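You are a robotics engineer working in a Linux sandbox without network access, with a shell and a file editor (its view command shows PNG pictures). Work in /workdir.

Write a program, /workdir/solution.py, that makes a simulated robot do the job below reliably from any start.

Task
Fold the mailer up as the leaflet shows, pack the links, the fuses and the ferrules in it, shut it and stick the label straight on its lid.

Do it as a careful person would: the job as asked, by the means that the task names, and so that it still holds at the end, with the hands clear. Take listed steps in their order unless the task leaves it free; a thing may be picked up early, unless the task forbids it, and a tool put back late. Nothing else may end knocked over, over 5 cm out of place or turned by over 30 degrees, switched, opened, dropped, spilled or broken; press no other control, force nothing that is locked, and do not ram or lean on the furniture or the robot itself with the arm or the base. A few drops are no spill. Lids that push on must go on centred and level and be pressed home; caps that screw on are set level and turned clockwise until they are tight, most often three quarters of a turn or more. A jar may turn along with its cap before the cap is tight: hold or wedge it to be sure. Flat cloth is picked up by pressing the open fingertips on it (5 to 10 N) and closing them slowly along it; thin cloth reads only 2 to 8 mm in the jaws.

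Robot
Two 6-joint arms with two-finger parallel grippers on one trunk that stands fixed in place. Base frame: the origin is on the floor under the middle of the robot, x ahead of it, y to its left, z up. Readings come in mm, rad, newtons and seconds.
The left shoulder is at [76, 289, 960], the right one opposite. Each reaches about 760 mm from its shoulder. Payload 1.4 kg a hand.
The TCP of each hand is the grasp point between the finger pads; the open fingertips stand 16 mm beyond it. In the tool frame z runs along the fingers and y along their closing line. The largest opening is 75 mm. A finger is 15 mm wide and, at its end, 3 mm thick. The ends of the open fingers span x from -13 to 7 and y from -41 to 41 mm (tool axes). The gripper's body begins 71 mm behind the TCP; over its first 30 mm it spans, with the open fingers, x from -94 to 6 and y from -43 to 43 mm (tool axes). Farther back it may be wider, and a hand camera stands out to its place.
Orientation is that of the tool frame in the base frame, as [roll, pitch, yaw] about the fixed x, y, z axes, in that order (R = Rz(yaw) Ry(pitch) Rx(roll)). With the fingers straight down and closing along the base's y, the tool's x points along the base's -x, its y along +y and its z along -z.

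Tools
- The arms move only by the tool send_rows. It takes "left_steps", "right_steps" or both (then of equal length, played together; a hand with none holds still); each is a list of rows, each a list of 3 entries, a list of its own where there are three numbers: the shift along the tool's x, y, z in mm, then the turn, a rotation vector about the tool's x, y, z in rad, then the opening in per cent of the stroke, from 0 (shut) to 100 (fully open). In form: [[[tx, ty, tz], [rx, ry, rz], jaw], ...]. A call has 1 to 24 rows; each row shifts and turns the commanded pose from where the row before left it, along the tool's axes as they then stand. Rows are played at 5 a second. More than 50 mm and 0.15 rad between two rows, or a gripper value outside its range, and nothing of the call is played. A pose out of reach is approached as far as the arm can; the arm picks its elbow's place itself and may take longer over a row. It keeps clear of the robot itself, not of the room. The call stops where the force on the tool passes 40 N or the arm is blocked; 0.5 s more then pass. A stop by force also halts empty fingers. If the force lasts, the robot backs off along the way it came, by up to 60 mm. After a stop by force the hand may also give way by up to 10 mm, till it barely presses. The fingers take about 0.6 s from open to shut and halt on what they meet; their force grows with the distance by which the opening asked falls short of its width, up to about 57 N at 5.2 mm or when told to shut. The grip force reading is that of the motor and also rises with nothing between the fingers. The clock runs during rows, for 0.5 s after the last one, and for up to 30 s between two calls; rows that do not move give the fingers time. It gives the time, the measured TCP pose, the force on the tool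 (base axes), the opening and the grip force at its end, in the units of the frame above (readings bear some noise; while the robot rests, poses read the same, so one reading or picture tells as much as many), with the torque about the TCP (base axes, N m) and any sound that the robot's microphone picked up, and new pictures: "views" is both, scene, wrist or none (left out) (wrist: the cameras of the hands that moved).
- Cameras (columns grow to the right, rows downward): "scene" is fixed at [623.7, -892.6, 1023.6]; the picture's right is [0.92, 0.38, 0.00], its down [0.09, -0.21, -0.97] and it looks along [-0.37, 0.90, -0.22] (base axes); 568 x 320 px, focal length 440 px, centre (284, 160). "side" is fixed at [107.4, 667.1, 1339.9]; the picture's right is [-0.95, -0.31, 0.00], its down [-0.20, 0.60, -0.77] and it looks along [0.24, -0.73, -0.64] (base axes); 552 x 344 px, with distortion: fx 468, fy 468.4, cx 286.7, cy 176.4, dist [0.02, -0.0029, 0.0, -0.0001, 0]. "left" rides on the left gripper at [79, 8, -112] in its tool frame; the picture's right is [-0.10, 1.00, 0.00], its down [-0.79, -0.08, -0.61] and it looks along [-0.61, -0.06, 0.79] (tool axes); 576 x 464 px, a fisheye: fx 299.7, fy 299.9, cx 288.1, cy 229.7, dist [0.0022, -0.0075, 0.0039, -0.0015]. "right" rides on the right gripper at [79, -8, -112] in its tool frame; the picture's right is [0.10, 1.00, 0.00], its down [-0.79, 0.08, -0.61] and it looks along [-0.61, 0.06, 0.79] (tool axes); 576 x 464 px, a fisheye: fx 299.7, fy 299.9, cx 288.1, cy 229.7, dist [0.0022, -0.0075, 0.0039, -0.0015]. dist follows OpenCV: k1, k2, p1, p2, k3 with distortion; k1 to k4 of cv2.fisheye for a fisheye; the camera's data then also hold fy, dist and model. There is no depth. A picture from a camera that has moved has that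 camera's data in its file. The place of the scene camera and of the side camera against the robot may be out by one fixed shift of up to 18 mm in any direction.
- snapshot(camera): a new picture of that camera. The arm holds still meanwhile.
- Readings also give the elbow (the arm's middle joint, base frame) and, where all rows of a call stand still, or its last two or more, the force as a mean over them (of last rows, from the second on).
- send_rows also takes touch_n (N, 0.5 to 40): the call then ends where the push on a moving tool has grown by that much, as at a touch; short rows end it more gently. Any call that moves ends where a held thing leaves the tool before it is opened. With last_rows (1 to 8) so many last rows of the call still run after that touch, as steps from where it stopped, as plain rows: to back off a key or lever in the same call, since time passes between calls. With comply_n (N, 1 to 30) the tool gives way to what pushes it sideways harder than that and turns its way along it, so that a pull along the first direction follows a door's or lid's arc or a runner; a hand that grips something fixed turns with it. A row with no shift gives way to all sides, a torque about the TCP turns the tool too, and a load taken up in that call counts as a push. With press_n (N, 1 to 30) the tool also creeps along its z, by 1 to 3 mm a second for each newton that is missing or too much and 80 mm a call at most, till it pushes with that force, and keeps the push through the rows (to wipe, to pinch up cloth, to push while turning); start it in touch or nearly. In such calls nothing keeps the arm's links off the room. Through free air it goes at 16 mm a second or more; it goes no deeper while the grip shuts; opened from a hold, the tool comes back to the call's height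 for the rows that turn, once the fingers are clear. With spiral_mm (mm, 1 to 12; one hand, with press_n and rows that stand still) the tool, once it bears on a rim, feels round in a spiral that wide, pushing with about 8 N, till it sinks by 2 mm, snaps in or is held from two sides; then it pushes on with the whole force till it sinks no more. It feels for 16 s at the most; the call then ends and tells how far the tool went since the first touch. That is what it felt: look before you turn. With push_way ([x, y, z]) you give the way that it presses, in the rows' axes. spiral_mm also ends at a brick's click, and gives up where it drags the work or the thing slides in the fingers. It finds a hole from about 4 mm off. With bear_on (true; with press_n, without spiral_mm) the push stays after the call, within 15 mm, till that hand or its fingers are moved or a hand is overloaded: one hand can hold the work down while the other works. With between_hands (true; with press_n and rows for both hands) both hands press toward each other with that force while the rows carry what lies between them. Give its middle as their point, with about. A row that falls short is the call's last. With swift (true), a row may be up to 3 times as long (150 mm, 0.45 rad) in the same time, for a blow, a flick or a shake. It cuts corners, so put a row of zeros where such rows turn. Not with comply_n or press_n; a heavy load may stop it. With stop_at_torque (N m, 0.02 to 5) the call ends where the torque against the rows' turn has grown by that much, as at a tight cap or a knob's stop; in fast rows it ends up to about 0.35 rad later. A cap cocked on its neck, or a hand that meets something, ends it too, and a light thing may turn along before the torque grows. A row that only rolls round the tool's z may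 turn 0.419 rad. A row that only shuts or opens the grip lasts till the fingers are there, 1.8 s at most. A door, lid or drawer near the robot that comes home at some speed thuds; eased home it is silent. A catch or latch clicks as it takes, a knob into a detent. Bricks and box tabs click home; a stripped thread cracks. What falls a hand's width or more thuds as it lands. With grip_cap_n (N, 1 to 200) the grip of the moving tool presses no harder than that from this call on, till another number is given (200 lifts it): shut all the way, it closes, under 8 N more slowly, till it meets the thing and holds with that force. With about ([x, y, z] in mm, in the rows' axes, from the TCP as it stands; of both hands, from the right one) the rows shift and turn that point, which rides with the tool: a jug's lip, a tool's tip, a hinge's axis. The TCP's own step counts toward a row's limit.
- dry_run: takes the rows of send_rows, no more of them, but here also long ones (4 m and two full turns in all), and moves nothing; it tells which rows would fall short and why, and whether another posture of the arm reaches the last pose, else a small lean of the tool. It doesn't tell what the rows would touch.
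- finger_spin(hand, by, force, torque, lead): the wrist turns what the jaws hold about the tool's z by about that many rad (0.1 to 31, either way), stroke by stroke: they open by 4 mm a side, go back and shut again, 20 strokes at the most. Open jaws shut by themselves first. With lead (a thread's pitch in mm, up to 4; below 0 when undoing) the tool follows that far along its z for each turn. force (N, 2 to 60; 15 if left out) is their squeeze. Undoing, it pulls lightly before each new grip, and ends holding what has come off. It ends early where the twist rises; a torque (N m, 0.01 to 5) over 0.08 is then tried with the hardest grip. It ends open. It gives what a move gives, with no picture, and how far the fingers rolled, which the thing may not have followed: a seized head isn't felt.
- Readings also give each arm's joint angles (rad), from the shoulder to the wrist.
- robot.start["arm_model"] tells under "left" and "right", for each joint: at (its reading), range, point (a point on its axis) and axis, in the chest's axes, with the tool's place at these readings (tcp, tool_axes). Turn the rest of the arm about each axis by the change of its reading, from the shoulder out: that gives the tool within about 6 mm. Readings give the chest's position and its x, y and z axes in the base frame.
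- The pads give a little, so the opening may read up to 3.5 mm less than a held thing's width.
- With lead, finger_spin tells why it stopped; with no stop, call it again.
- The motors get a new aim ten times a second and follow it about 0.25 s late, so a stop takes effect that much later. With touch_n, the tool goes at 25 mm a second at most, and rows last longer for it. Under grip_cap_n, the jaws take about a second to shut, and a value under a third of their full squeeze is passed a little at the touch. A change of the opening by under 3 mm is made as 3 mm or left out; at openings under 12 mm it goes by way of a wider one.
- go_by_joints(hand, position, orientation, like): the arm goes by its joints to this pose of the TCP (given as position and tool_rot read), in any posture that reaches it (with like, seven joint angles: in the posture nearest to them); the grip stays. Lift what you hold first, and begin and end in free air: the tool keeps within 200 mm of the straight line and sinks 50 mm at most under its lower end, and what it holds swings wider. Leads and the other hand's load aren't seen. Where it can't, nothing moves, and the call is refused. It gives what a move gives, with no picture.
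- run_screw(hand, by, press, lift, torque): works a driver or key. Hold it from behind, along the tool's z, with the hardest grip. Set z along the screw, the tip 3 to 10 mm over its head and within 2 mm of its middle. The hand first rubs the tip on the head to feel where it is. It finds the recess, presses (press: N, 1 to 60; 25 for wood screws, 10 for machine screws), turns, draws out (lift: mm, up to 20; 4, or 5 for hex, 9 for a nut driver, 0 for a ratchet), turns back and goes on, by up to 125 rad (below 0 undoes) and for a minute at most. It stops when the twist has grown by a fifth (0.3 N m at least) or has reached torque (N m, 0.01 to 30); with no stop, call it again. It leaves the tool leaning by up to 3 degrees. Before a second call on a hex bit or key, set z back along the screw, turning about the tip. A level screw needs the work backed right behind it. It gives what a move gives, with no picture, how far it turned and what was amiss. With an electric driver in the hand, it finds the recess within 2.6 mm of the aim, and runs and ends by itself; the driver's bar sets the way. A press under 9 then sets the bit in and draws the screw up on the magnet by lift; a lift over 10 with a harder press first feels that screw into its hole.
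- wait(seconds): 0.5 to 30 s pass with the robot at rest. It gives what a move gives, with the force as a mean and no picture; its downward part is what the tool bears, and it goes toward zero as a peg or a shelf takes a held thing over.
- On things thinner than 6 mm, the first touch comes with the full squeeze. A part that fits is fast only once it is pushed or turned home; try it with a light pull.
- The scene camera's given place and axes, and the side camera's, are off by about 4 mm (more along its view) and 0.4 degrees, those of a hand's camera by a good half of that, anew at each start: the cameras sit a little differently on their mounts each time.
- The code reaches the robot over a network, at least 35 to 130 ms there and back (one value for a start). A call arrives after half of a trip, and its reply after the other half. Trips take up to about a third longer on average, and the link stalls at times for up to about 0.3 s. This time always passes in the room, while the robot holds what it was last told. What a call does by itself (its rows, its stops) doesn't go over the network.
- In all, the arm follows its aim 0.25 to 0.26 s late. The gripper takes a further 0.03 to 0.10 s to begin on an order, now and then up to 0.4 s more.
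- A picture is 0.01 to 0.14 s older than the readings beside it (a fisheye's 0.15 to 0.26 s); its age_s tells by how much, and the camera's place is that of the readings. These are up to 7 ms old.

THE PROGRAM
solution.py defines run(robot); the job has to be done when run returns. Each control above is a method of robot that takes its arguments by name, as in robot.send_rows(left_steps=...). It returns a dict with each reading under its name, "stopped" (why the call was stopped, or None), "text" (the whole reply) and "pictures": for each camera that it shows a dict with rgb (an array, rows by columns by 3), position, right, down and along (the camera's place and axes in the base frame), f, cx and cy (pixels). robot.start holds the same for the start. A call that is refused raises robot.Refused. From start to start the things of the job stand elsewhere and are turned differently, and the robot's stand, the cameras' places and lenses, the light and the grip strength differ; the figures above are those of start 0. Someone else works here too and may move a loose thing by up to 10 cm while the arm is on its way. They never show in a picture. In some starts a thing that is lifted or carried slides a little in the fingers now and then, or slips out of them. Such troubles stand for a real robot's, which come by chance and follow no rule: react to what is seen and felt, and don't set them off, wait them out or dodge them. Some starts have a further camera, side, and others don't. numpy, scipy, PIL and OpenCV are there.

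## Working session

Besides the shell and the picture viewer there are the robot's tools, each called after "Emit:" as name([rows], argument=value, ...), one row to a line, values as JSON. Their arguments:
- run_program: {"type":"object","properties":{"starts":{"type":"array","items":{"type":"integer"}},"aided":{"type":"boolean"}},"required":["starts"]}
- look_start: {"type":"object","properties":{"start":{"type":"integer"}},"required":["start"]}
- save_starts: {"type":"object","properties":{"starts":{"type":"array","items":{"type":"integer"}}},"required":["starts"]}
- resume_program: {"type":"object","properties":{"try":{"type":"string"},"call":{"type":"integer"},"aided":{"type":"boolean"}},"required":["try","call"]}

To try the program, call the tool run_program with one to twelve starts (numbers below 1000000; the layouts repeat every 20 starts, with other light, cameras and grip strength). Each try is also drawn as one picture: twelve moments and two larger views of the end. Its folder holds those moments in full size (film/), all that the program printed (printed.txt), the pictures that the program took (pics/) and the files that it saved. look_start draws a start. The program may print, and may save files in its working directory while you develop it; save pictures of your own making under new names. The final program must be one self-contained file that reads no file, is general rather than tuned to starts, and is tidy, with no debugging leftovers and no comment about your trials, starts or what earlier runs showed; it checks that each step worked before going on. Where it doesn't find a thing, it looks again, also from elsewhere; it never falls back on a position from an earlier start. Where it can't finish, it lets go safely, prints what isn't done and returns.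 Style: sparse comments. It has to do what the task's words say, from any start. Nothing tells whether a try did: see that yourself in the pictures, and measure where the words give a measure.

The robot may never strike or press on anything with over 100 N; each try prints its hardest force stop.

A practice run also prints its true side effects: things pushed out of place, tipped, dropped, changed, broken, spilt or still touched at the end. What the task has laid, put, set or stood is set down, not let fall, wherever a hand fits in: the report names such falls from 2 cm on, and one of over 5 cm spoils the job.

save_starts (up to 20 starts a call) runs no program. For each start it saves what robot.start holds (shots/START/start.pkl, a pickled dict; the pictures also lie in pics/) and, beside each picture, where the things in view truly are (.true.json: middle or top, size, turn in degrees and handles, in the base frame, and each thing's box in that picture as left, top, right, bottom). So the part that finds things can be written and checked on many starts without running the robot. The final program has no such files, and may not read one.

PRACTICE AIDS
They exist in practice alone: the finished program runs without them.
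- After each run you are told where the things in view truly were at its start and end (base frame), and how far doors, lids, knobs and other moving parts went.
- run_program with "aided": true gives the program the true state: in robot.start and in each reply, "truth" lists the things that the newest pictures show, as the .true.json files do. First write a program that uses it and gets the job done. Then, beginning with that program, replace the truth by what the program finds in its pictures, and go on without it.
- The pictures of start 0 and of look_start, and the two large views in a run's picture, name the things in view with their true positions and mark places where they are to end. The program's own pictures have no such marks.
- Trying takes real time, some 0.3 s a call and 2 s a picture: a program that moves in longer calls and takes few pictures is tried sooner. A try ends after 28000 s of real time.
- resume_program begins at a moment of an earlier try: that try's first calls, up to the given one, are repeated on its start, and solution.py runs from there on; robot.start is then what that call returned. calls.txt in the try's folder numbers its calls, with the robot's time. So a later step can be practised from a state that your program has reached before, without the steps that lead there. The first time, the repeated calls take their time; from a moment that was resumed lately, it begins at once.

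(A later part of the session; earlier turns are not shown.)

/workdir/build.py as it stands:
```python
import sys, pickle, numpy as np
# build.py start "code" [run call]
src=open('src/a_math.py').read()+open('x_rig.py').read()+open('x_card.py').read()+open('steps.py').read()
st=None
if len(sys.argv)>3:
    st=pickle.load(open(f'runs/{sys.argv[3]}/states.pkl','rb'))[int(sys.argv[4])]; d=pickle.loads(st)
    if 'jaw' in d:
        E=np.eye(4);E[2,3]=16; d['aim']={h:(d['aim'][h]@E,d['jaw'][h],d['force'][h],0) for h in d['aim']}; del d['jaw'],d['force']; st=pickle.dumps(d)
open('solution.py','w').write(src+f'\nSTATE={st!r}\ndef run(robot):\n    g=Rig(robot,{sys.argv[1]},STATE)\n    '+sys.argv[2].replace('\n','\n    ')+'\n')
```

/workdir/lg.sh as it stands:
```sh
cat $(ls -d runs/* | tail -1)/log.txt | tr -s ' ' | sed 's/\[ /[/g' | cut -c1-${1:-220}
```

View /workdir/v/a.png

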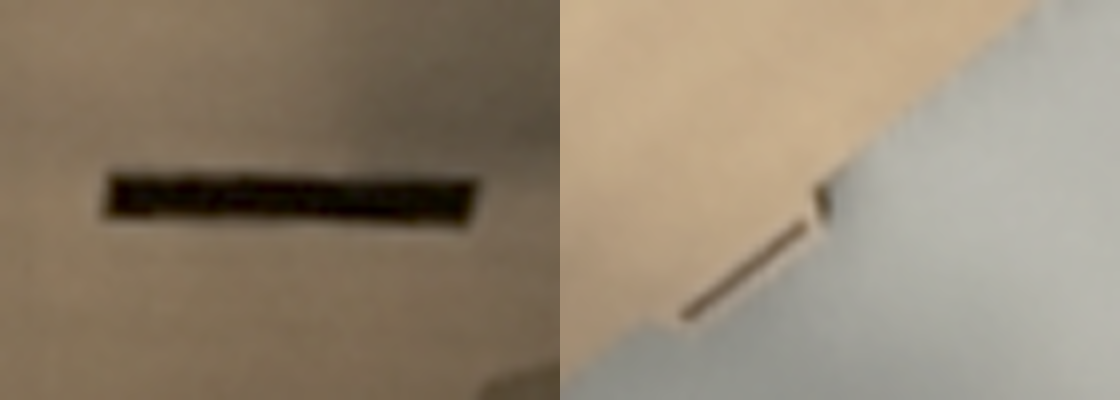

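```bash
cd /workdir && python3 - <<'E'
import pickle,math,glob
s=lambda a:math.sin(math.radians(a)); c=lambda a:math.cos(math.radians(a))
for run,h,rng in (('040','right',range(73,78)),('042','right',range(80,92)),('058','left',range(120,125)),('059','left',range(121,126)),('060','left',range(122,128)),('061','left',range(123,130)),('062','left',range(126,131)),('063','left',range(126,132))):
    S=pickle.load(open(glob.glob(f'runs/{run}_*/states.pkl')[0],'rb'))
    for n in rng:
        if n not in S: continue
        T=pickle.loads(S[n])['things']; o,t,i=[T[f'mailer {h} {k}']['now'] for k in ('outer wall','wall top','inner wall')]
        a=o+t+i; v=83.1+71.1*c(o)+6.9*c(o+t); z=71.1*s(o)+6.9*s(o+t)
        print(run,n,o,t,i,round(a,1),'crease %.2f %.2f'%(v,z),'tab %.2f %.2f'%(v+72*c(a),z+72*s(a)),T[f'mailer {h} front ear']['now'],T[f'mailer {h} back ear']['now'])
E
```

```text
040 73 90.3 61.0 115.7 267.0 crease 76.68 74.41 tab 72.91 2.51 90.1 90.0
040 74 90.3 66.8 113.1 270.2 crease 76.37 73.78 tab 76.62 1.78 90.0 90.0
040 75 90.3 69.8 110.2 270.3 crease 76.24 73.45 tab 76.62 1.45 89.9 89.9
040 76 90.2 73.6 106.5 270.3 crease 76.23 73.02 tab 76.60 1.03 89.8 89.8
040 77 90.1 74.7 105.5 270.3 crease 76.32 72.91 tab 76.69 0.91 89.7 89.7
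042 80 90.3 56.8 119.9 267.0 crease 76.93 74.85 tab 73.17 2.95 90.0 89.9
042 81 90.1 63.6 113.9 267.6 crease 76.79 74.16 tab 73.78 2.22 89.7 89.6
042 82 89.9 66.6 111.1 267.6 crease 76.90 73.85 tab 73.88 1.91 89.7 89.5
042 83 89.9 67.9 109.9 267.7 crease 76.84 73.71 tab 73.95 1.76 89.7 89.5
042 84 89.8 69.2 108.7 267.7 crease 76.91 73.57 tab 74.02 1.63 89.5 89.4
042 85 89.8 70.0 107.9 267.7 crease 76.87 73.48 tab 73.98 1.54 89.4 89.6
042 86 89.8 70.0 107.8 267.6 crease 76.87 73.48 tab 73.86 1.55 89.5 89.6
042 87 89.8 70.1 107.8 267.7 crease 76.87 73.47 tab 73.98 1.53 89.5 89.7
042 88 90.3 70.3 109.8 270.4 crease 76.22 73.39 tab 76.72 1.39 89.8 89.8
058 120 90.4 58.1 120.7 269.2 crease 76.72 74.70 tab 75.72 2.71 90.0 90.0
058 121 90.3 60.5 119.1 269.9 crease 76.70 74.47 tab 76.58 2.47 89.9 89.9
058 122 90.3 62.7 117.0 270.0 crease 76.58 74.23 tab 76.58 2.23 89.8 89.8
058 123 90.3 63.1 116.7 270.1 crease 76.56 74.19 tab 76.68 2.19 89.8 89.8
058 124 89.9 51.9 117.9 259.7 crease 77.80 75.37 tab 64.93 4.53 90.0 90.0
059 121 90.4 53.9 122.7 267.0 crease 77.00 75.12 tab 73.23 3.22 90.0 90.0
059 122 89.9 61.9 113.8 265.6 crease 77.14 74.36 tab 71.62 2.57 89.5 89.5
059 123 89.9 69.4 109.3 268.6 crease 76.77 73.54 tab 75.01 1.56 89.5 89.5
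059 124 89.8 69.6 109.2 268.6 crease 76.89 73.53 tab 75.13 1.55 89.5 89.5
059 125 89.8 69.6 109.2 268.6 crease 76.89 73.53 tab 75.13 1.55 89.5 89.5
060 122 90.4 56.2 121.2 267.8 crease 76.84 74.90 tab 74.08 2.95 90.0 90.0
060 123 90.3 60.4 119.3 270.0 crease 76.71 74.48 tab 76.71 2.48 90.0 90.0
060 124 90.3 60.9 118.8 270.0 crease 76.68 74.42 tab 76.68 2.42 89.9 90.0
060 125 90.3 61.9 117.9 270.1 crease 76.62 74.32 tab 76.75 2.32 89.9 90.0
060 126 90.3 62.7 117.1 270.1 crease 76.58 74.23 tab 76.71 2.23 89.8 90.0
060 127 89.9 52.4 117.6 259.9 crease 77.76 75.32 tab 65.14 4.44 89.7 90.0
061 123 90.3 54.9 120.6 265.8 crease 77.06 75.04 tab 71.79 3.23 89.8 90.0
061 124 89.8 65.8 110.3 265.9 crease 77.06 73.95 tab 71.92 2.13 89.5 90.0
061 125 89.7 70.0 106.2 265.9 crease 77.00 73.49 tab 71.85 1.68 89.5 90.0
061 126 89.7 70.1 106.1 265.9 crease 77.00 73.48 tab 71.85 1.67 89.5 90.0
061 127 89.7 70.1 106.1 265.9 crease 77.00 73.48 tab 71.85 1.67 89.5 90.0
061 128 89.7 70.1 106.1 265.9 crease 77.00 73.48 tab 71.85 1.67 89.5 90.0
061 129 89.6 58.2 111.5 259.3 crease 77.76 74.78 tab 64.39 4.03 89.4 90.0
062 126 89.7 70.0 106.2 265.9 crease 77.00 73.49 tab 71.85 1.68 89.5 90.0
062 127 90.4 68.9 107.8 267.1 crease 76.15 73.54 tab 72.51 1.63 91.7 90.0
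062 128 90.4 68.9 107.9 267.2 crease 76.15 73.54 tab 72.63 1.62 91.7 90.0
062 129 90.4 68.9 108.4 267.7 crease 76.15 73.54 tab 73.26 1.60 91.5 90.0
062 130 89.8 69.7 107.7 267.2 crease 76.89 73.52 tab 73.37 1.60 89.5 90.0
063 126 89.7 70.1 106.1 265.9 crease 77.00 73.48 tab 71.85 1.67 89.5 90.0
063 127 90.3 70.4 109.7 270.4 crease 76.22 73.38 tab 76.72 1.38 89.8 90.0
063 128 89.9 69.6 108.9 268.4 crease 76.76 73.52 tab 74.75 1.54 89.5 90.0
063 129 90.0 68.9 111.2 270.1 crease 76.66 73.58 tab 76.79 1.58 89.5 90.0
063 130 89.7 71.6 102.7 264.0 crease 76.94 73.31 tab 69.41 1.71 89.5 90.0
063 131 89.4 57.6 109.5 256.5 crease 78.06 74.85 tab 61.25 4.84 89.5 90.0
```

```bash
cd /workdir
python3 build.py 16 "g.look(); h=L; g.at={h:(6,0,-92)}
w=lambda z,jaw,F=0,**k: g.way(h,(14,83,z),38,-8,180,jaw,force=(0,0,-F),**{'step':5,**k})
def show(): log(g.local(h),g.r[h+'_gripper_width'],g.r[h+'_grasp_force'])
g.go({h:[w(21,18)]*2},'lean',views='wrist',grip_cap_n=200); show()
g.go({h:[w(20,12.5)]*4},'close',views='wrist'); show()
for F in (12,20,25):
    g.go({h:[w(15,12.5,F)]*3},f'palm{F}',views='wrist'); show()
g.go({h:[w(19,12.5),w(19,25),w(28,25)]},'eased',views='wrist'); g.at={}; side_off(g,h)" 059_start16 121
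```

```text
(no output)
```

Emit:
resume_program(try="059_start16", call=121, aided=true)

```text
start 16: the program ran to its end; ended at 287 s after 8 calls; force stops 0; side effects: none; picture: runs/064_start16/film.png
truly, at the start (base frame, mm): mailer middle [324.0, 10.0, 721.0], turned -87.0 degrees; links middle [565.0, -179.0, 737.0], turned -4.0 degrees; mailer inside top [328.0, 10.0, 723.0], turned -87.0 degrees; fuses middle [560.0, -257.0, 737.0], turned -4.0 degrees; ferrules middle [554.0, -334.0, 737.0], turned -4.0 degrees; label middle [441.0, 424.0, 795.0], turned -91.0 degrees; mailer left outer wall middle [318.0, 129.0, 721.0], turned to -0.0 degrees (shut 90.0, open 0.0); mailer left wall top middle [316.0, 168.0, 721.0], turned to -0.0 degrees (shut 90.0, open 0.0); mailer left back ear middle [404.0, 117.0, 721.0], turned to 0.0 degrees (shut 90.0, open 0.0); mailer left front ear middle [233.0, 109.0, 721.0], turned to -0.0 degrees (shut 90.0, open 0.0); mailer left inner wall middle [314.0, 206.0, 721.0], turned to -0.0 degrees (shut 90.0, open 0.0); mailer back wall middle [411.0, 15.0, 721.0], turned to -0.0 degrees (shut 90.0, open 0.0); mailer front wall middle [237.0, 6.0, 721.0], turned to 0.0 degrees (shut 90.0, open 0.0); mailer left lid wing middle [491.0, 117.0, 721.0], turned to 0.0 degrees (shut 90.0, open 0.0); mailer lid middle [496.0, 19.0, 721.0], turned to -0.0 degrees (shut 90.0, open 0.0); mailer right outer wall middle [330.0, -109.0, 721.0], turned to -0.0 degrees (shut 90.0, open 0.0)
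truly, at the end (base frame, mm): mailer middle [363.0, 29.0, 721.0], turned -90.0 degrees; links middle [565.0, -179.0, 737.0], turned -4.0 degrees; mailer inside top [367.0, 29.0, 723.0], turned -90.0 degrees; fuses middle [560.0, -257.0, 737.0], turned -4.0 degrees; ferrules middle [554.0, -334.0, 737.0], turned -4.0 degrees; label middle [441.0, 424.0, 795.0], turned -91.0 degrees; mailer right outer wall middle [363.0, -90.0, 722.0], turned to 0.1 degrees (shut 90.0, open 0.0); mailer right back ear middle [426.0, -72.0, 755.0], turned to -23.5 degrees (shut 90.0, open 0.0); mailer left inner wall middle [364.0, 124.0, 797.0], turned to 72.5 degrees (shut 90.0, open 0.0); mailer left lid wing middle [422.0, 127.0, 841.0], turned to 0.2 degrees (shut 90.0, open 0.0); mailer right wall top middle [363.0, -129.0, 722.0], turned to 0.8 degrees (shut 90.0, open 0.0); mailer right front ear middle [305.0, -73.0, 755.0], turned to -14.5 degrees (shut 90.0, open 0.0); mailer lid middle [421.0, 28.0, 842.0], turned to 0.4 degrees (shut 90.0, open 0.0); mailer left wall top middle [364.0, 156.0, 781.0], turned to 34.3 degrees (shut 90.0, open 0.0); mailer left front ear middle [334.0, 109.0, 756.0], turned to 90.0 degrees (shut 90.0, open 0.0); mailer left back ear middle [394.0, 109.0, 757.0], turned to 89.6 degrees (shut 90.0, open 0.0)
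truly, parts that move: mailer left outer wall turns from 90 (shut) to 0 (open) degrees: -0 at the start, -0 to 90.4 on the way, 89.8 at the end; mailer left wall top turns from 90 (shut) to 0 (open) degrees: -0 at the start, -0 to 61.2 on the way, 34.3 at the end; mailer left back ear turns from 90 (shut) to 0 (open) degrees: 0 at the start, 0 to 89.6 on the way, 89.6 at the end; mailer left front ear turns from 90 (shut) to 0 (open) degrees: -0 at the start, -0 to 90.1 on the way, 90 at the end; mailer left inner wall turns from 90 (shut) to 0 (open) degrees: -0 at the start, -0 to 122.9 on the way, 72.5 at the end; mailer back wall turns from 90 (shut) to 0 (open) degrees: -0 at the start, -0 to 88.6 on the way, 86.7 at the end; mailer front wall turns from 90 (shut) to 0 (open) degrees: 0 at the start, 0 to 88.7 on the way, 88.7 at the end; mailer left lid wing turns from 90 (shut) to 0 (open) degrees: 0 at the start, 0 to 0.2 on the way, 0.2 at the end
```

```bash
cd /workdir && ./lg.sh 300 | sed 's/Rback_ear=-24//; s/Rfront_ear=-1.//'
```

```text
122 lean l e[1 -4 0] F[-1 0 1] [0 0] 0 back=89 front=89 Lfront_ear=90 Linner=123 Louter=90 Lwall_top=52   
[15.1 78.8 20.8] 16.7 3.6
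124 close l e[4 -6 2] F[-1 2 3] [2 -2] -1 1 back=89 front=89 Lfront_ear=90 Linner=120 Louter=90 Lwall_top=60   LEFT
[18.4 77.4 22.1] 10.8 7.4
125 palm12 l e[2 -5 1] F[-2 3 13] [1 -2] -1 back=89 front=89 Lfront_ear=90 Linner=119 Louter=90 Lwall_top=60   
[16.4 77.9 16. ] 11.8 11.3
126 palm20 l e[2 -4 -1] F[-2 2 20] [1 -2] -1 back=89 front=89 Lfront_ear=90 Linner=119 Louter=90 Lwall_top=61   
[15.6 78.8 13.7] 12.0 12.7
127 palm25 l e[1 -4 -3] F[-1 0 22] [1 -2] -1 back=89 front=89 Lfront_ear=90 Linner=118 Louter=90 Lwall_top=61   
[14.5 79.3 12.4] 12.0 12.6
128 eased l e[0 -2 1] F[1 -1 -3] [-1 8] 0 2 back=88 front=89 Lfront_ear=90 Linner=118 Louter=90 Lwall_top=50   Router=2 
129 off l e[-1 1 -1] F[-1 0 -3] [-9 16] 0 back=87 Lfront_ear=90 Linner=72 Lwall_top=34   
```

```bash
cd /workdir && python3 build.py 16 "g.look(); h=L; g.at={h:(6,0,-92)}
def w(z,F,roll=0,jaw=22):
    W=g.way(h,(14,74,z),38,0,180,jaw,-1,force=(0,0,-F),step=5)
    return turned(g,W,(0,SIDE[h]*78,74),(SIDE[h],0,0),roll)
def show(): log(g.local(h),g.r[h+'_gripper_width'],g.r[h+'_grasp_force'])
g.go({h:[w(20,0)]*3},'wide',views='wrist',grip_cap_n=200); show()
g.go({h:[w(15,11)]*2},'land',views='wrist'); show()
for F,r in ((11,4),(11,8),(18,8),(24,8),(24,11)):
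    g.go({h:[w(15,F,r)]*2},f'palm{F},{r}',views='wrist'); show()
g.go({h:[w(19,0,4),w(19,0,0,30),w(28,0,0,30)]},'eased',views='wrist'); g.at={}; side_off(g,h)" 059_start16 121
```

```text
(no output)
```

Emit:
resume_program(try="059_start16", call=121, aided=true)

```text
start 16: the program ran to its end; ended at 287 s after 9 calls; force stops 0; side effects: mb box is still touched; picture: runs/065_start16/film.png
truly, at the start (base frame, mm): mailer middle [324.0, 10.0, 721.0], turned -87.0 degrees; links middle [565.0, -179.0, 737.0], turned -4.0 degrees; mailer inside top [328.0, 10.0, 723.0], turned -87.0 degrees; fuses middle [560.0, -257.0, 737.0], turned -4.0 degrees; ferrules middle [554.0, -334.0, 737.0], turned -4.0 degrees; label middle [441.0, 424.0, 795.0], turned -91.0 degrees; mailer left outer wall middle [318.0, 129.0, 721.0], turned to -0.0 degrees (shut 90.0, open 0.0); mailer left wall top middle [316.0, 168.0, 721.0], turned to -0.0 degrees (shut 90.0, open 0.0); mailer left back ear middle [404.0, 117.0, 721.0], turned to 0.0 degrees (shut 90.0, open 0.0); mailer left front ear middle [233.0, 109.0, 721.0], turned to -0.0 degrees (shut 90.0, open 0.0); mailer left inner wall middle [314.0, 206.0, 721.0], turned to -0.0 degrees (shut 90.0, open 0.0); mailer back wall middle [411.0, 15.0, 721.0], turned to -0.0 degrees (shut 90.0, open 0.0); mailer front wall middle [237.0, 6.0, 721.0], turned to 0.0 degrees (shut 90.0, open 0.0); mailer left lid wing middle [491.0, 117.0, 721.0], turned to 0.0 degrees (shut 90.0, open 0.0); mailer lid middle [496.0, 19.0, 721.0], turned to -0.0 degrees (shut 90.0, open 0.0); mailer right outer wall middle [330.0, -109.0, 721.0], turned to -0.0 degrees (shut 90.0, open 0.0)
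truly, at the end (base frame, mm): mailer middle [370.0, 14.0, 721.0], turned -89.0 degrees; links middle [565.0, -179.0, 737.0], turned -4.0 degrees; mailer inside top [374.0, 14.0, 723.0], turned -89.0 degrees; fuses middle [560.0, -257.0, 737.0], turned -4.0 degrees; ferrules middle [554.0, -334.0, 737.0], turned -4.0 degrees; label middle [441.0, 424.0, 795.0], turned -91.0 degrees; mailer right outer wall middle [372.0, -105.0, 722.0], turned to 0.1 degrees (shut 90.0, open 0.0); mailer left inner wall middle [369.0, 108.0, 794.0], turned to 72.6 degrees (shut 90.0, open 0.0); mailer right back ear middle [433.0, -86.0, 755.0], turned to -23.5 degrees (shut 90.0, open 0.0); mailer left lid wing middle [423.0, 113.0, 842.0], turned to 0.8 degrees (shut 90.0, open 0.0); mailer right front ear middle [314.0, -89.0, 755.0], turned to -14.5 degrees (shut 90.0, open 0.0); mailer left wall top middle [368.0, 141.0, 781.0], turned to 39.5 degrees (shut 90.0, open 0.0); mailer right wall top middle [373.0, -144.0, 722.0], turned to 0.9 degrees (shut 90.0, open 0.0); mailer left front ear middle [339.0, 94.0, 756.0], turned to 89.3 degrees (shut 90.0, open 0.0); mailer left back ear middle [399.0, 95.0, 756.0], turned to 89.3 degrees (shut 90.0, open 0.0); mailer back wall middle [423.0, 15.0, 757.0], turned to 88.3 degrees (shut 90.0, open 0.0)
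truly, parts that move: mailer left outer wall turns from 90 (shut) to 0 (open) degrees: -0 at the start, -0 to 90.4 on the way, 51.6 at the end; mailer left wall top turns from 90 (shut) to 0 (open) degrees: -0 at the start, -0 to 70.3 on the way, 39.5 at the end; mailer left back ear turns from 90 (shut) to 0 (open) degrees: 0 at the start, 0 to 89.3 on the way, 89.3 at the end; mailer left front ear turns from 90 (shut) to 0 (open) degrees: -0 at the start, -0 to 92.1 on the way, 89.3 at the end; mailer left inner wall turns from 90 (shut) to 0 (open) degrees: -0 at the start, -0 to 123.4 on the way, 72.6 at the end; mailer back wall turns from 90 (shut) to 0 (open) degrees: -0 at the start, -0 to 88.6 on the way, 88.3 at the end; mailer front wall turns from 90 (shut) to 0 (open) degrees: 0 at the start, 0 to 88.7 on the way, 88.6 at the end; mailer left lid wing turns from 90 (shut) to 0 (open) degrees: 0 at the start, 0 to 0.8 on the way, 0.8 at the end
```

```bash
cd /workdir && ./lg.sh 300 | sed 's/Rback_ear=-24//; s/Rfront_ear=-1.//'
```

```text
122 wide l e[1 -5 1] F[1 -3 -1] [-1 0] 0 back=89 front=89 Lfront_ear=90 Linner=123 Louter=90 Lwall_top=48   
[15.4 80.5 21.1] 22.4 0.3
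123 land l e[-2 -3 -2] F[-2 -1 12] [-1 1] 0 back=89 front=89 Lfront_ear=90 Linner=105 Louter=90 Lwall_top=69   
[11.8 81.8 13. ] 22.4 0.1
124 palm11,4 l e[-3 -8 -2] F[-2 1 12] [-1 1] 0 back=88 front=89 Lfront_ear=90 Linner=104 Louter=90 Lwall_top=70   
[11.5 81.5 13.2] 23.0 3.0
125 palm11,8 l e[-3 -11 -3] F[-1 1 13] [-1 1] 0 back=88 front=89 Lfront_ear=90 Linner=104 Louter=90 Lwall_top=70   
[11.4 82. 13.1] 23.2 4.3
126 palm18,8 l e[-3 -11 -4] F[0 1 17] [-1 1] 0 back=88 front=89 Lfront_ear=90 Linner=104 Louter=90 Lwall_top=70   
[10.6 81.9 12.1] 23.4 4.4
127 palm24,8 l e[-5 -11 -6] F[1 0 22] [-1 1] 0 back=88 front=89 Lfront_ear=90 Linner=104 Louter=90 Lwall_top=70   
[8.6 82.4 10.7] 23.4 4.8
128 palm24,11 l e[-5 -13 -7] F[-3 2 22] [-1 1] 0 back=88 front=89 Lfront_ear=92 Linner=104 Louter=90 Lwall_top=70   
[9.2 83. 10.8] 23.9 7.9
129 eased l e[-2 -3 -1] F[-1 -1 -2] [-1 1] 0 back=88 front=89 Lfront_ear=90 Linner=114 Louter=90 Lwall_top=58   
130 off l e[-3 -2 -2] F[0 0 -2] [-2 1] 1 back=88 Lfront_ear=89 Linner=73 Louter=52 Lwall_top=40   
```

```bash
cd /workdir && python3 build.py 16 "g.look(); h=L; g.at={h:(6,0,-92)}
def w(z,F,roll=0,jaw=0):
    W=g.way(h,(14,79.7,z),38,0,180,jaw,force=(0,0,-F),step=5)
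    return turned(g,W,(0,SIDE[h]*79,74),(SIDE[h],0,0),roll)
def show(): log(g.local(h),g.r[h+'_gripper_width'],g.r[h+'_grasp_force'])
g.go({h:[w(20,0)]*5},'clamp',views='wrist',grip_cap_n=20); show()
g.go({h:[w(15,14),w(15,14,9)]},'land',views='wrist'); show()
for F,r in ((14,9),(20,9),(25,9)):
    g.go({h:[w(15,F,r,15)]*4},f'palm{F},{r}',views='wrist'); show()
g.go({h:[w(15,20,0,15),w(19,0,0,15),w(19,0,0,30),w(28,0,0,30)]},'eased',views='wrist'); g.at={}; side_off(g,h)" 059_start16 121
```

```text
(no output)
```

Emit:
resume_program(try="059_start16", call=121, aided=true)

```text
start 16: the program ran to its end; ended at 288 s after 8 calls; force stops 0; side effects: none; picture: runs/066_start16/film.png
truly, at the start (base frame, mm): mailer middle [324.0, 10.0, 721.0], turned -87.0 degrees; links middle [565.0, -179.0, 737.0], turned -4.0 degrees; mailer inside top [328.0, 10.0, 723.0], turned -87.0 degrees; fuses middle [560.0, -257.0, 737.0], turned -4.0 degrees; ferrules middle [554.0, -334.0, 737.0], turned -4.0 degrees; label middle [441.0, 424.0, 795.0], turned -91.0 degrees; mailer left outer wall middle [318.0, 129.0, 721.0], turned to -0.0 degrees (shut 90.0, open 0.0); mailer left wall top middle [316.0, 168.0, 721.0], turned to -0.0 degrees (shut 90.0, open 0.0); mailer left back ear middle [404.0, 117.0, 721.0], turned to 0.0 degrees (shut 90.0, open 0.0); mailer left front ear middle [233.0, 109.0, 721.0], turned to -0.0 degrees (shut 90.0, open 0.0); mailer left inner wall middle [314.0, 206.0, 721.0], turned to -0.0 degrees (shut 90.0, open 0.0); mailer back wall middle [411.0, 15.0, 721.0], turned to -0.0 degrees (shut 90.0, open 0.0); mailer front wall middle [237.0, 6.0, 721.0], turned to 0.0 degrees (shut 90.0, open 0.0); mailer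 left lid wing middle [491.0, 117.0, 721.0], turned to 0.0 degrees (shut 90.0, open 0.0); mailer lid middle [496.0, 19.0, 721.0], turned to -0.0 degrees (shut 90.0, open 0.0); mailer right outer wall middle [330.0, -109.0, 721.0], turned to -0.0 degrees (shut 90.0, open 0.0)
truly, at the end (base frame, mm): mailer middle [355.0, 27.0, 721.0], turned -90.0 degrees; links middle [565.0, -179.0, 737.0], turned -4.0 degrees; mailer inside top [359.0, 27.0, 723.0], turned -90.0 degrees; fuses middle [560.0, -257.0, 737.0], turned -4.0 degrees; ferrules middle [554.0, -334.0, 737.0], turned -4.0 degrees; label middle [441.0, 424.0, 795.0], turned -91.0 degrees; mailer right outer wall middle [355.0, -92.0, 722.0], turned to 0.0 degrees (shut 90.0, open 0.0); mailer right back ear middle [420.0, -74.0, 754.0], turned to -23.5 degrees (shut 90.0, open 0.0); mailer left inner wall middle [355.0, 121.0, 794.0], turned to 72.5 degrees (shut 90.0, open 0.0); mailer left lid wing middle [420.0, 125.0, 841.0], turned to -0.2 degrees (shut 90.0, open 0.0); mailer right wall top middle [355.0, -131.0, 722.0], turned to 0.8 degrees (shut 90.0, open 0.0); mailer right front ear middle [297.0, -75.0, 755.0], turned to -14.5 degrees (shut 90.0, open 0.0); mailer left wall top middle [355.0, 154.0, 781.0], turned to 38.8 degrees (shut 90.0, open 0.0); mailer left back ear middle [388.0, 107.0, 758.0], turned to 87.9 degrees (shut 90.0, open 0.0); mailer left front ear middle [326.0, 107.0, 756.0], turned to 89.4 degrees (shut 90.0, open 0.0); mailer lid middle [420.0, 27.0, 842.0], turned to 0.2 degrees (shut 90.0, open 0.0)
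truly, parts that move: mailer left outer wall turns from 90 (shut) to 0 (open) degrees: -0 at the start, -0 to 90.4 on the way, 88.9 at the end; mailer left wall top turns from 90 (shut) to 0 (open) degrees: -0 at the start, -0 to 69 on the way, 38.8 at the end; mailer left back ear turns from 90 (shut) to 0 (open) degrees: 0 at the start, 0 to 87.9 on the way, 87.9 at the end; mailer left front ear turns from 90 (shut) to 0 (open) degrees: -0 at the start, -0 to 90.7 on the way, 89.4 at the end; mailer left inner wall turns from 90 (shut) to 0 (open) degrees: -0 at the start, -0 to 122.7 on the way, 72.5 at the end; mailer back wall turns from 90 (shut) to 0 (open) degrees: -0 at the start, -0 to 88.6 on the way, 83.7 at the end; mailer front wall turns from 90 (shut) to 0 (open) degrees: 0 at the start, 0 to 88.7 on the way, 88.6 at the end; mailer left lid wing turns from 90 (shut) to 0 (open) degrees: 0 at the start, -0.2 to 0 on the way, -0.2 at the end
```

```bash
cd /workdir && ./lg.sh 300 | sed 's/Rback_ear=-24//; s/Rfront_ear=-1.//'
cat > tab.py <<'E'
import pickle,math,glob,sys
s=lambda a:math.sin(math.radians(a)); c=lambda a:math.cos(math.radians(a)); h=sys.argv[1]
S=pickle.load(open(sorted(glob.glob('runs/*/states.pkl'))[-1],'rb'))
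for n in sorted(S)[-12:]:
    T=pickle.loads(S[n])['things']; o,t,i=[T[f'mailer {h} {k}']['now'] for k in ('outer wall','wall top','inner wall')]
    a=o+t+i; v=83.1+71.1*c(o)+6.9*c(o+t); z=71.1*s(o)+6.9*s(o+t); print(n,o,t,i,'tab %.2f %.2f'%(v+72*c(a),z+72*s(a)),end='; ')
E
python3 tab.py left
```

```text
122 clamp l e[2 0 -1] F[1 -1 -1] [-1 1] 0 back=89 front=89 Lfront_ear=90 Linner=121 Louter=90 Lwall_top=58   
[15.9 79.8 18.9] 8.6 31.3
123 land l e[2 -9 -1] F[-4 5 15] [1 0] 0 back=89 front=89 Lfront_ear=90 Linner=119 Louter=90 Lwall_top=61   
[15.7 79.8 14.7] 9.9 23.1
124 palm14,9 l e[2 -9 -2] F[0 0 13] [1 0] 0 back=89 front=89 Lfront_ear=91 Linner=109 Louter=90 Lwall_top=69   
[16. 80. 14.] 15.6 3.5
125 palm20,9 l e[2 -7 -3] F[-1 -2 17] [1 0] 0 back=89 front=89 Lfront_ear=91 Linner=109 Louter=90 Lwall_top=69   
[15.5 81.6 12.3] 15.6 4.1
126 palm25,9 l e[-2 -7 -5] F[0 0 22] [1 0] 0 back=89 front=89 Lfront_ear=91 Linner=109 Louter=90 Lwall_top=69   
[12.1 81.7 10.6] 15.6 4.0
128 eased l e[-6 2 -4] F[1 0 -2] [-8 13] 0 1 back=88 front=89 Lfront_ear=89 Linner=107 Louter=89 Lwall_top=53   LEFT
129 off l e[-6 1 -4] F[0 0 -1] [-17 14] 0 back=84 Lfront_ear=89 Linner=72 Lwall_top=39   
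121 90.4 53.9 122.7 tab 73.23 3.22; 122 90.4 58.1 121.4 tab 76.59 2.70; 123 90.4 60.8 118.9 tab 76.68 2.42; 124 90.4 68.8 109.2 tab 74.14 1.58; 125 90.4 68.9 109.2 tab 74.26 1.56; 126 90.4 69.0 109.2 tab 74.39 1.55; 127 89.8 63.1 111.3 tab 69.93 2.61; 128 88.9 53.3 106.9 tab 53.33 8.05; 129 88.9 38.8 72.5 tab 12.67 51.68; 
```

```bash
cd /workdir && ls && wc -l *.py src/*.py
```

```text
build.py
calib1.pkl
calib1.py
calib2.py
calib3.py
coll.py
coll2.py
d.py
e1.py
e2.py
f.sh
fing.py
fitcap.py
flatfit.py
geo.py
layouts.py
lg.sh
log.txt
mont.py
pics
rep.py
runs
scan.py
shots
solution.py
src
st
start0
steps.py
steps_keep.py
steps_old.py
steps_v2.py
steps_v3.py
t.py
tab.py
v
w
x_calib.py
x_card.py
x_rig.py
     9 build.py
    13 calib1.py
    30 calib2.py
    35 calib3.py
    46 coll.py
    14 coll2.py
    35 d.py
    14 e1.py
    15 e2.py
    13 fing.py
    31 fitcap.py
    59 flatfit.py
    25 geo.py
    22 layouts.py
    16 mont.py
   134 rep.py
    51 scan.py
   459 solution.py
   202 steps.py
   207 steps_keep.py
    83 steps_old.py
    31 steps_v2.py
   207 steps_v3.py
    14 t.py
     6 tab.py
    39 x_calib.py
    27 x_card.py
    88 x_rig.py
   128 src/a_math.py
  2053 total
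```

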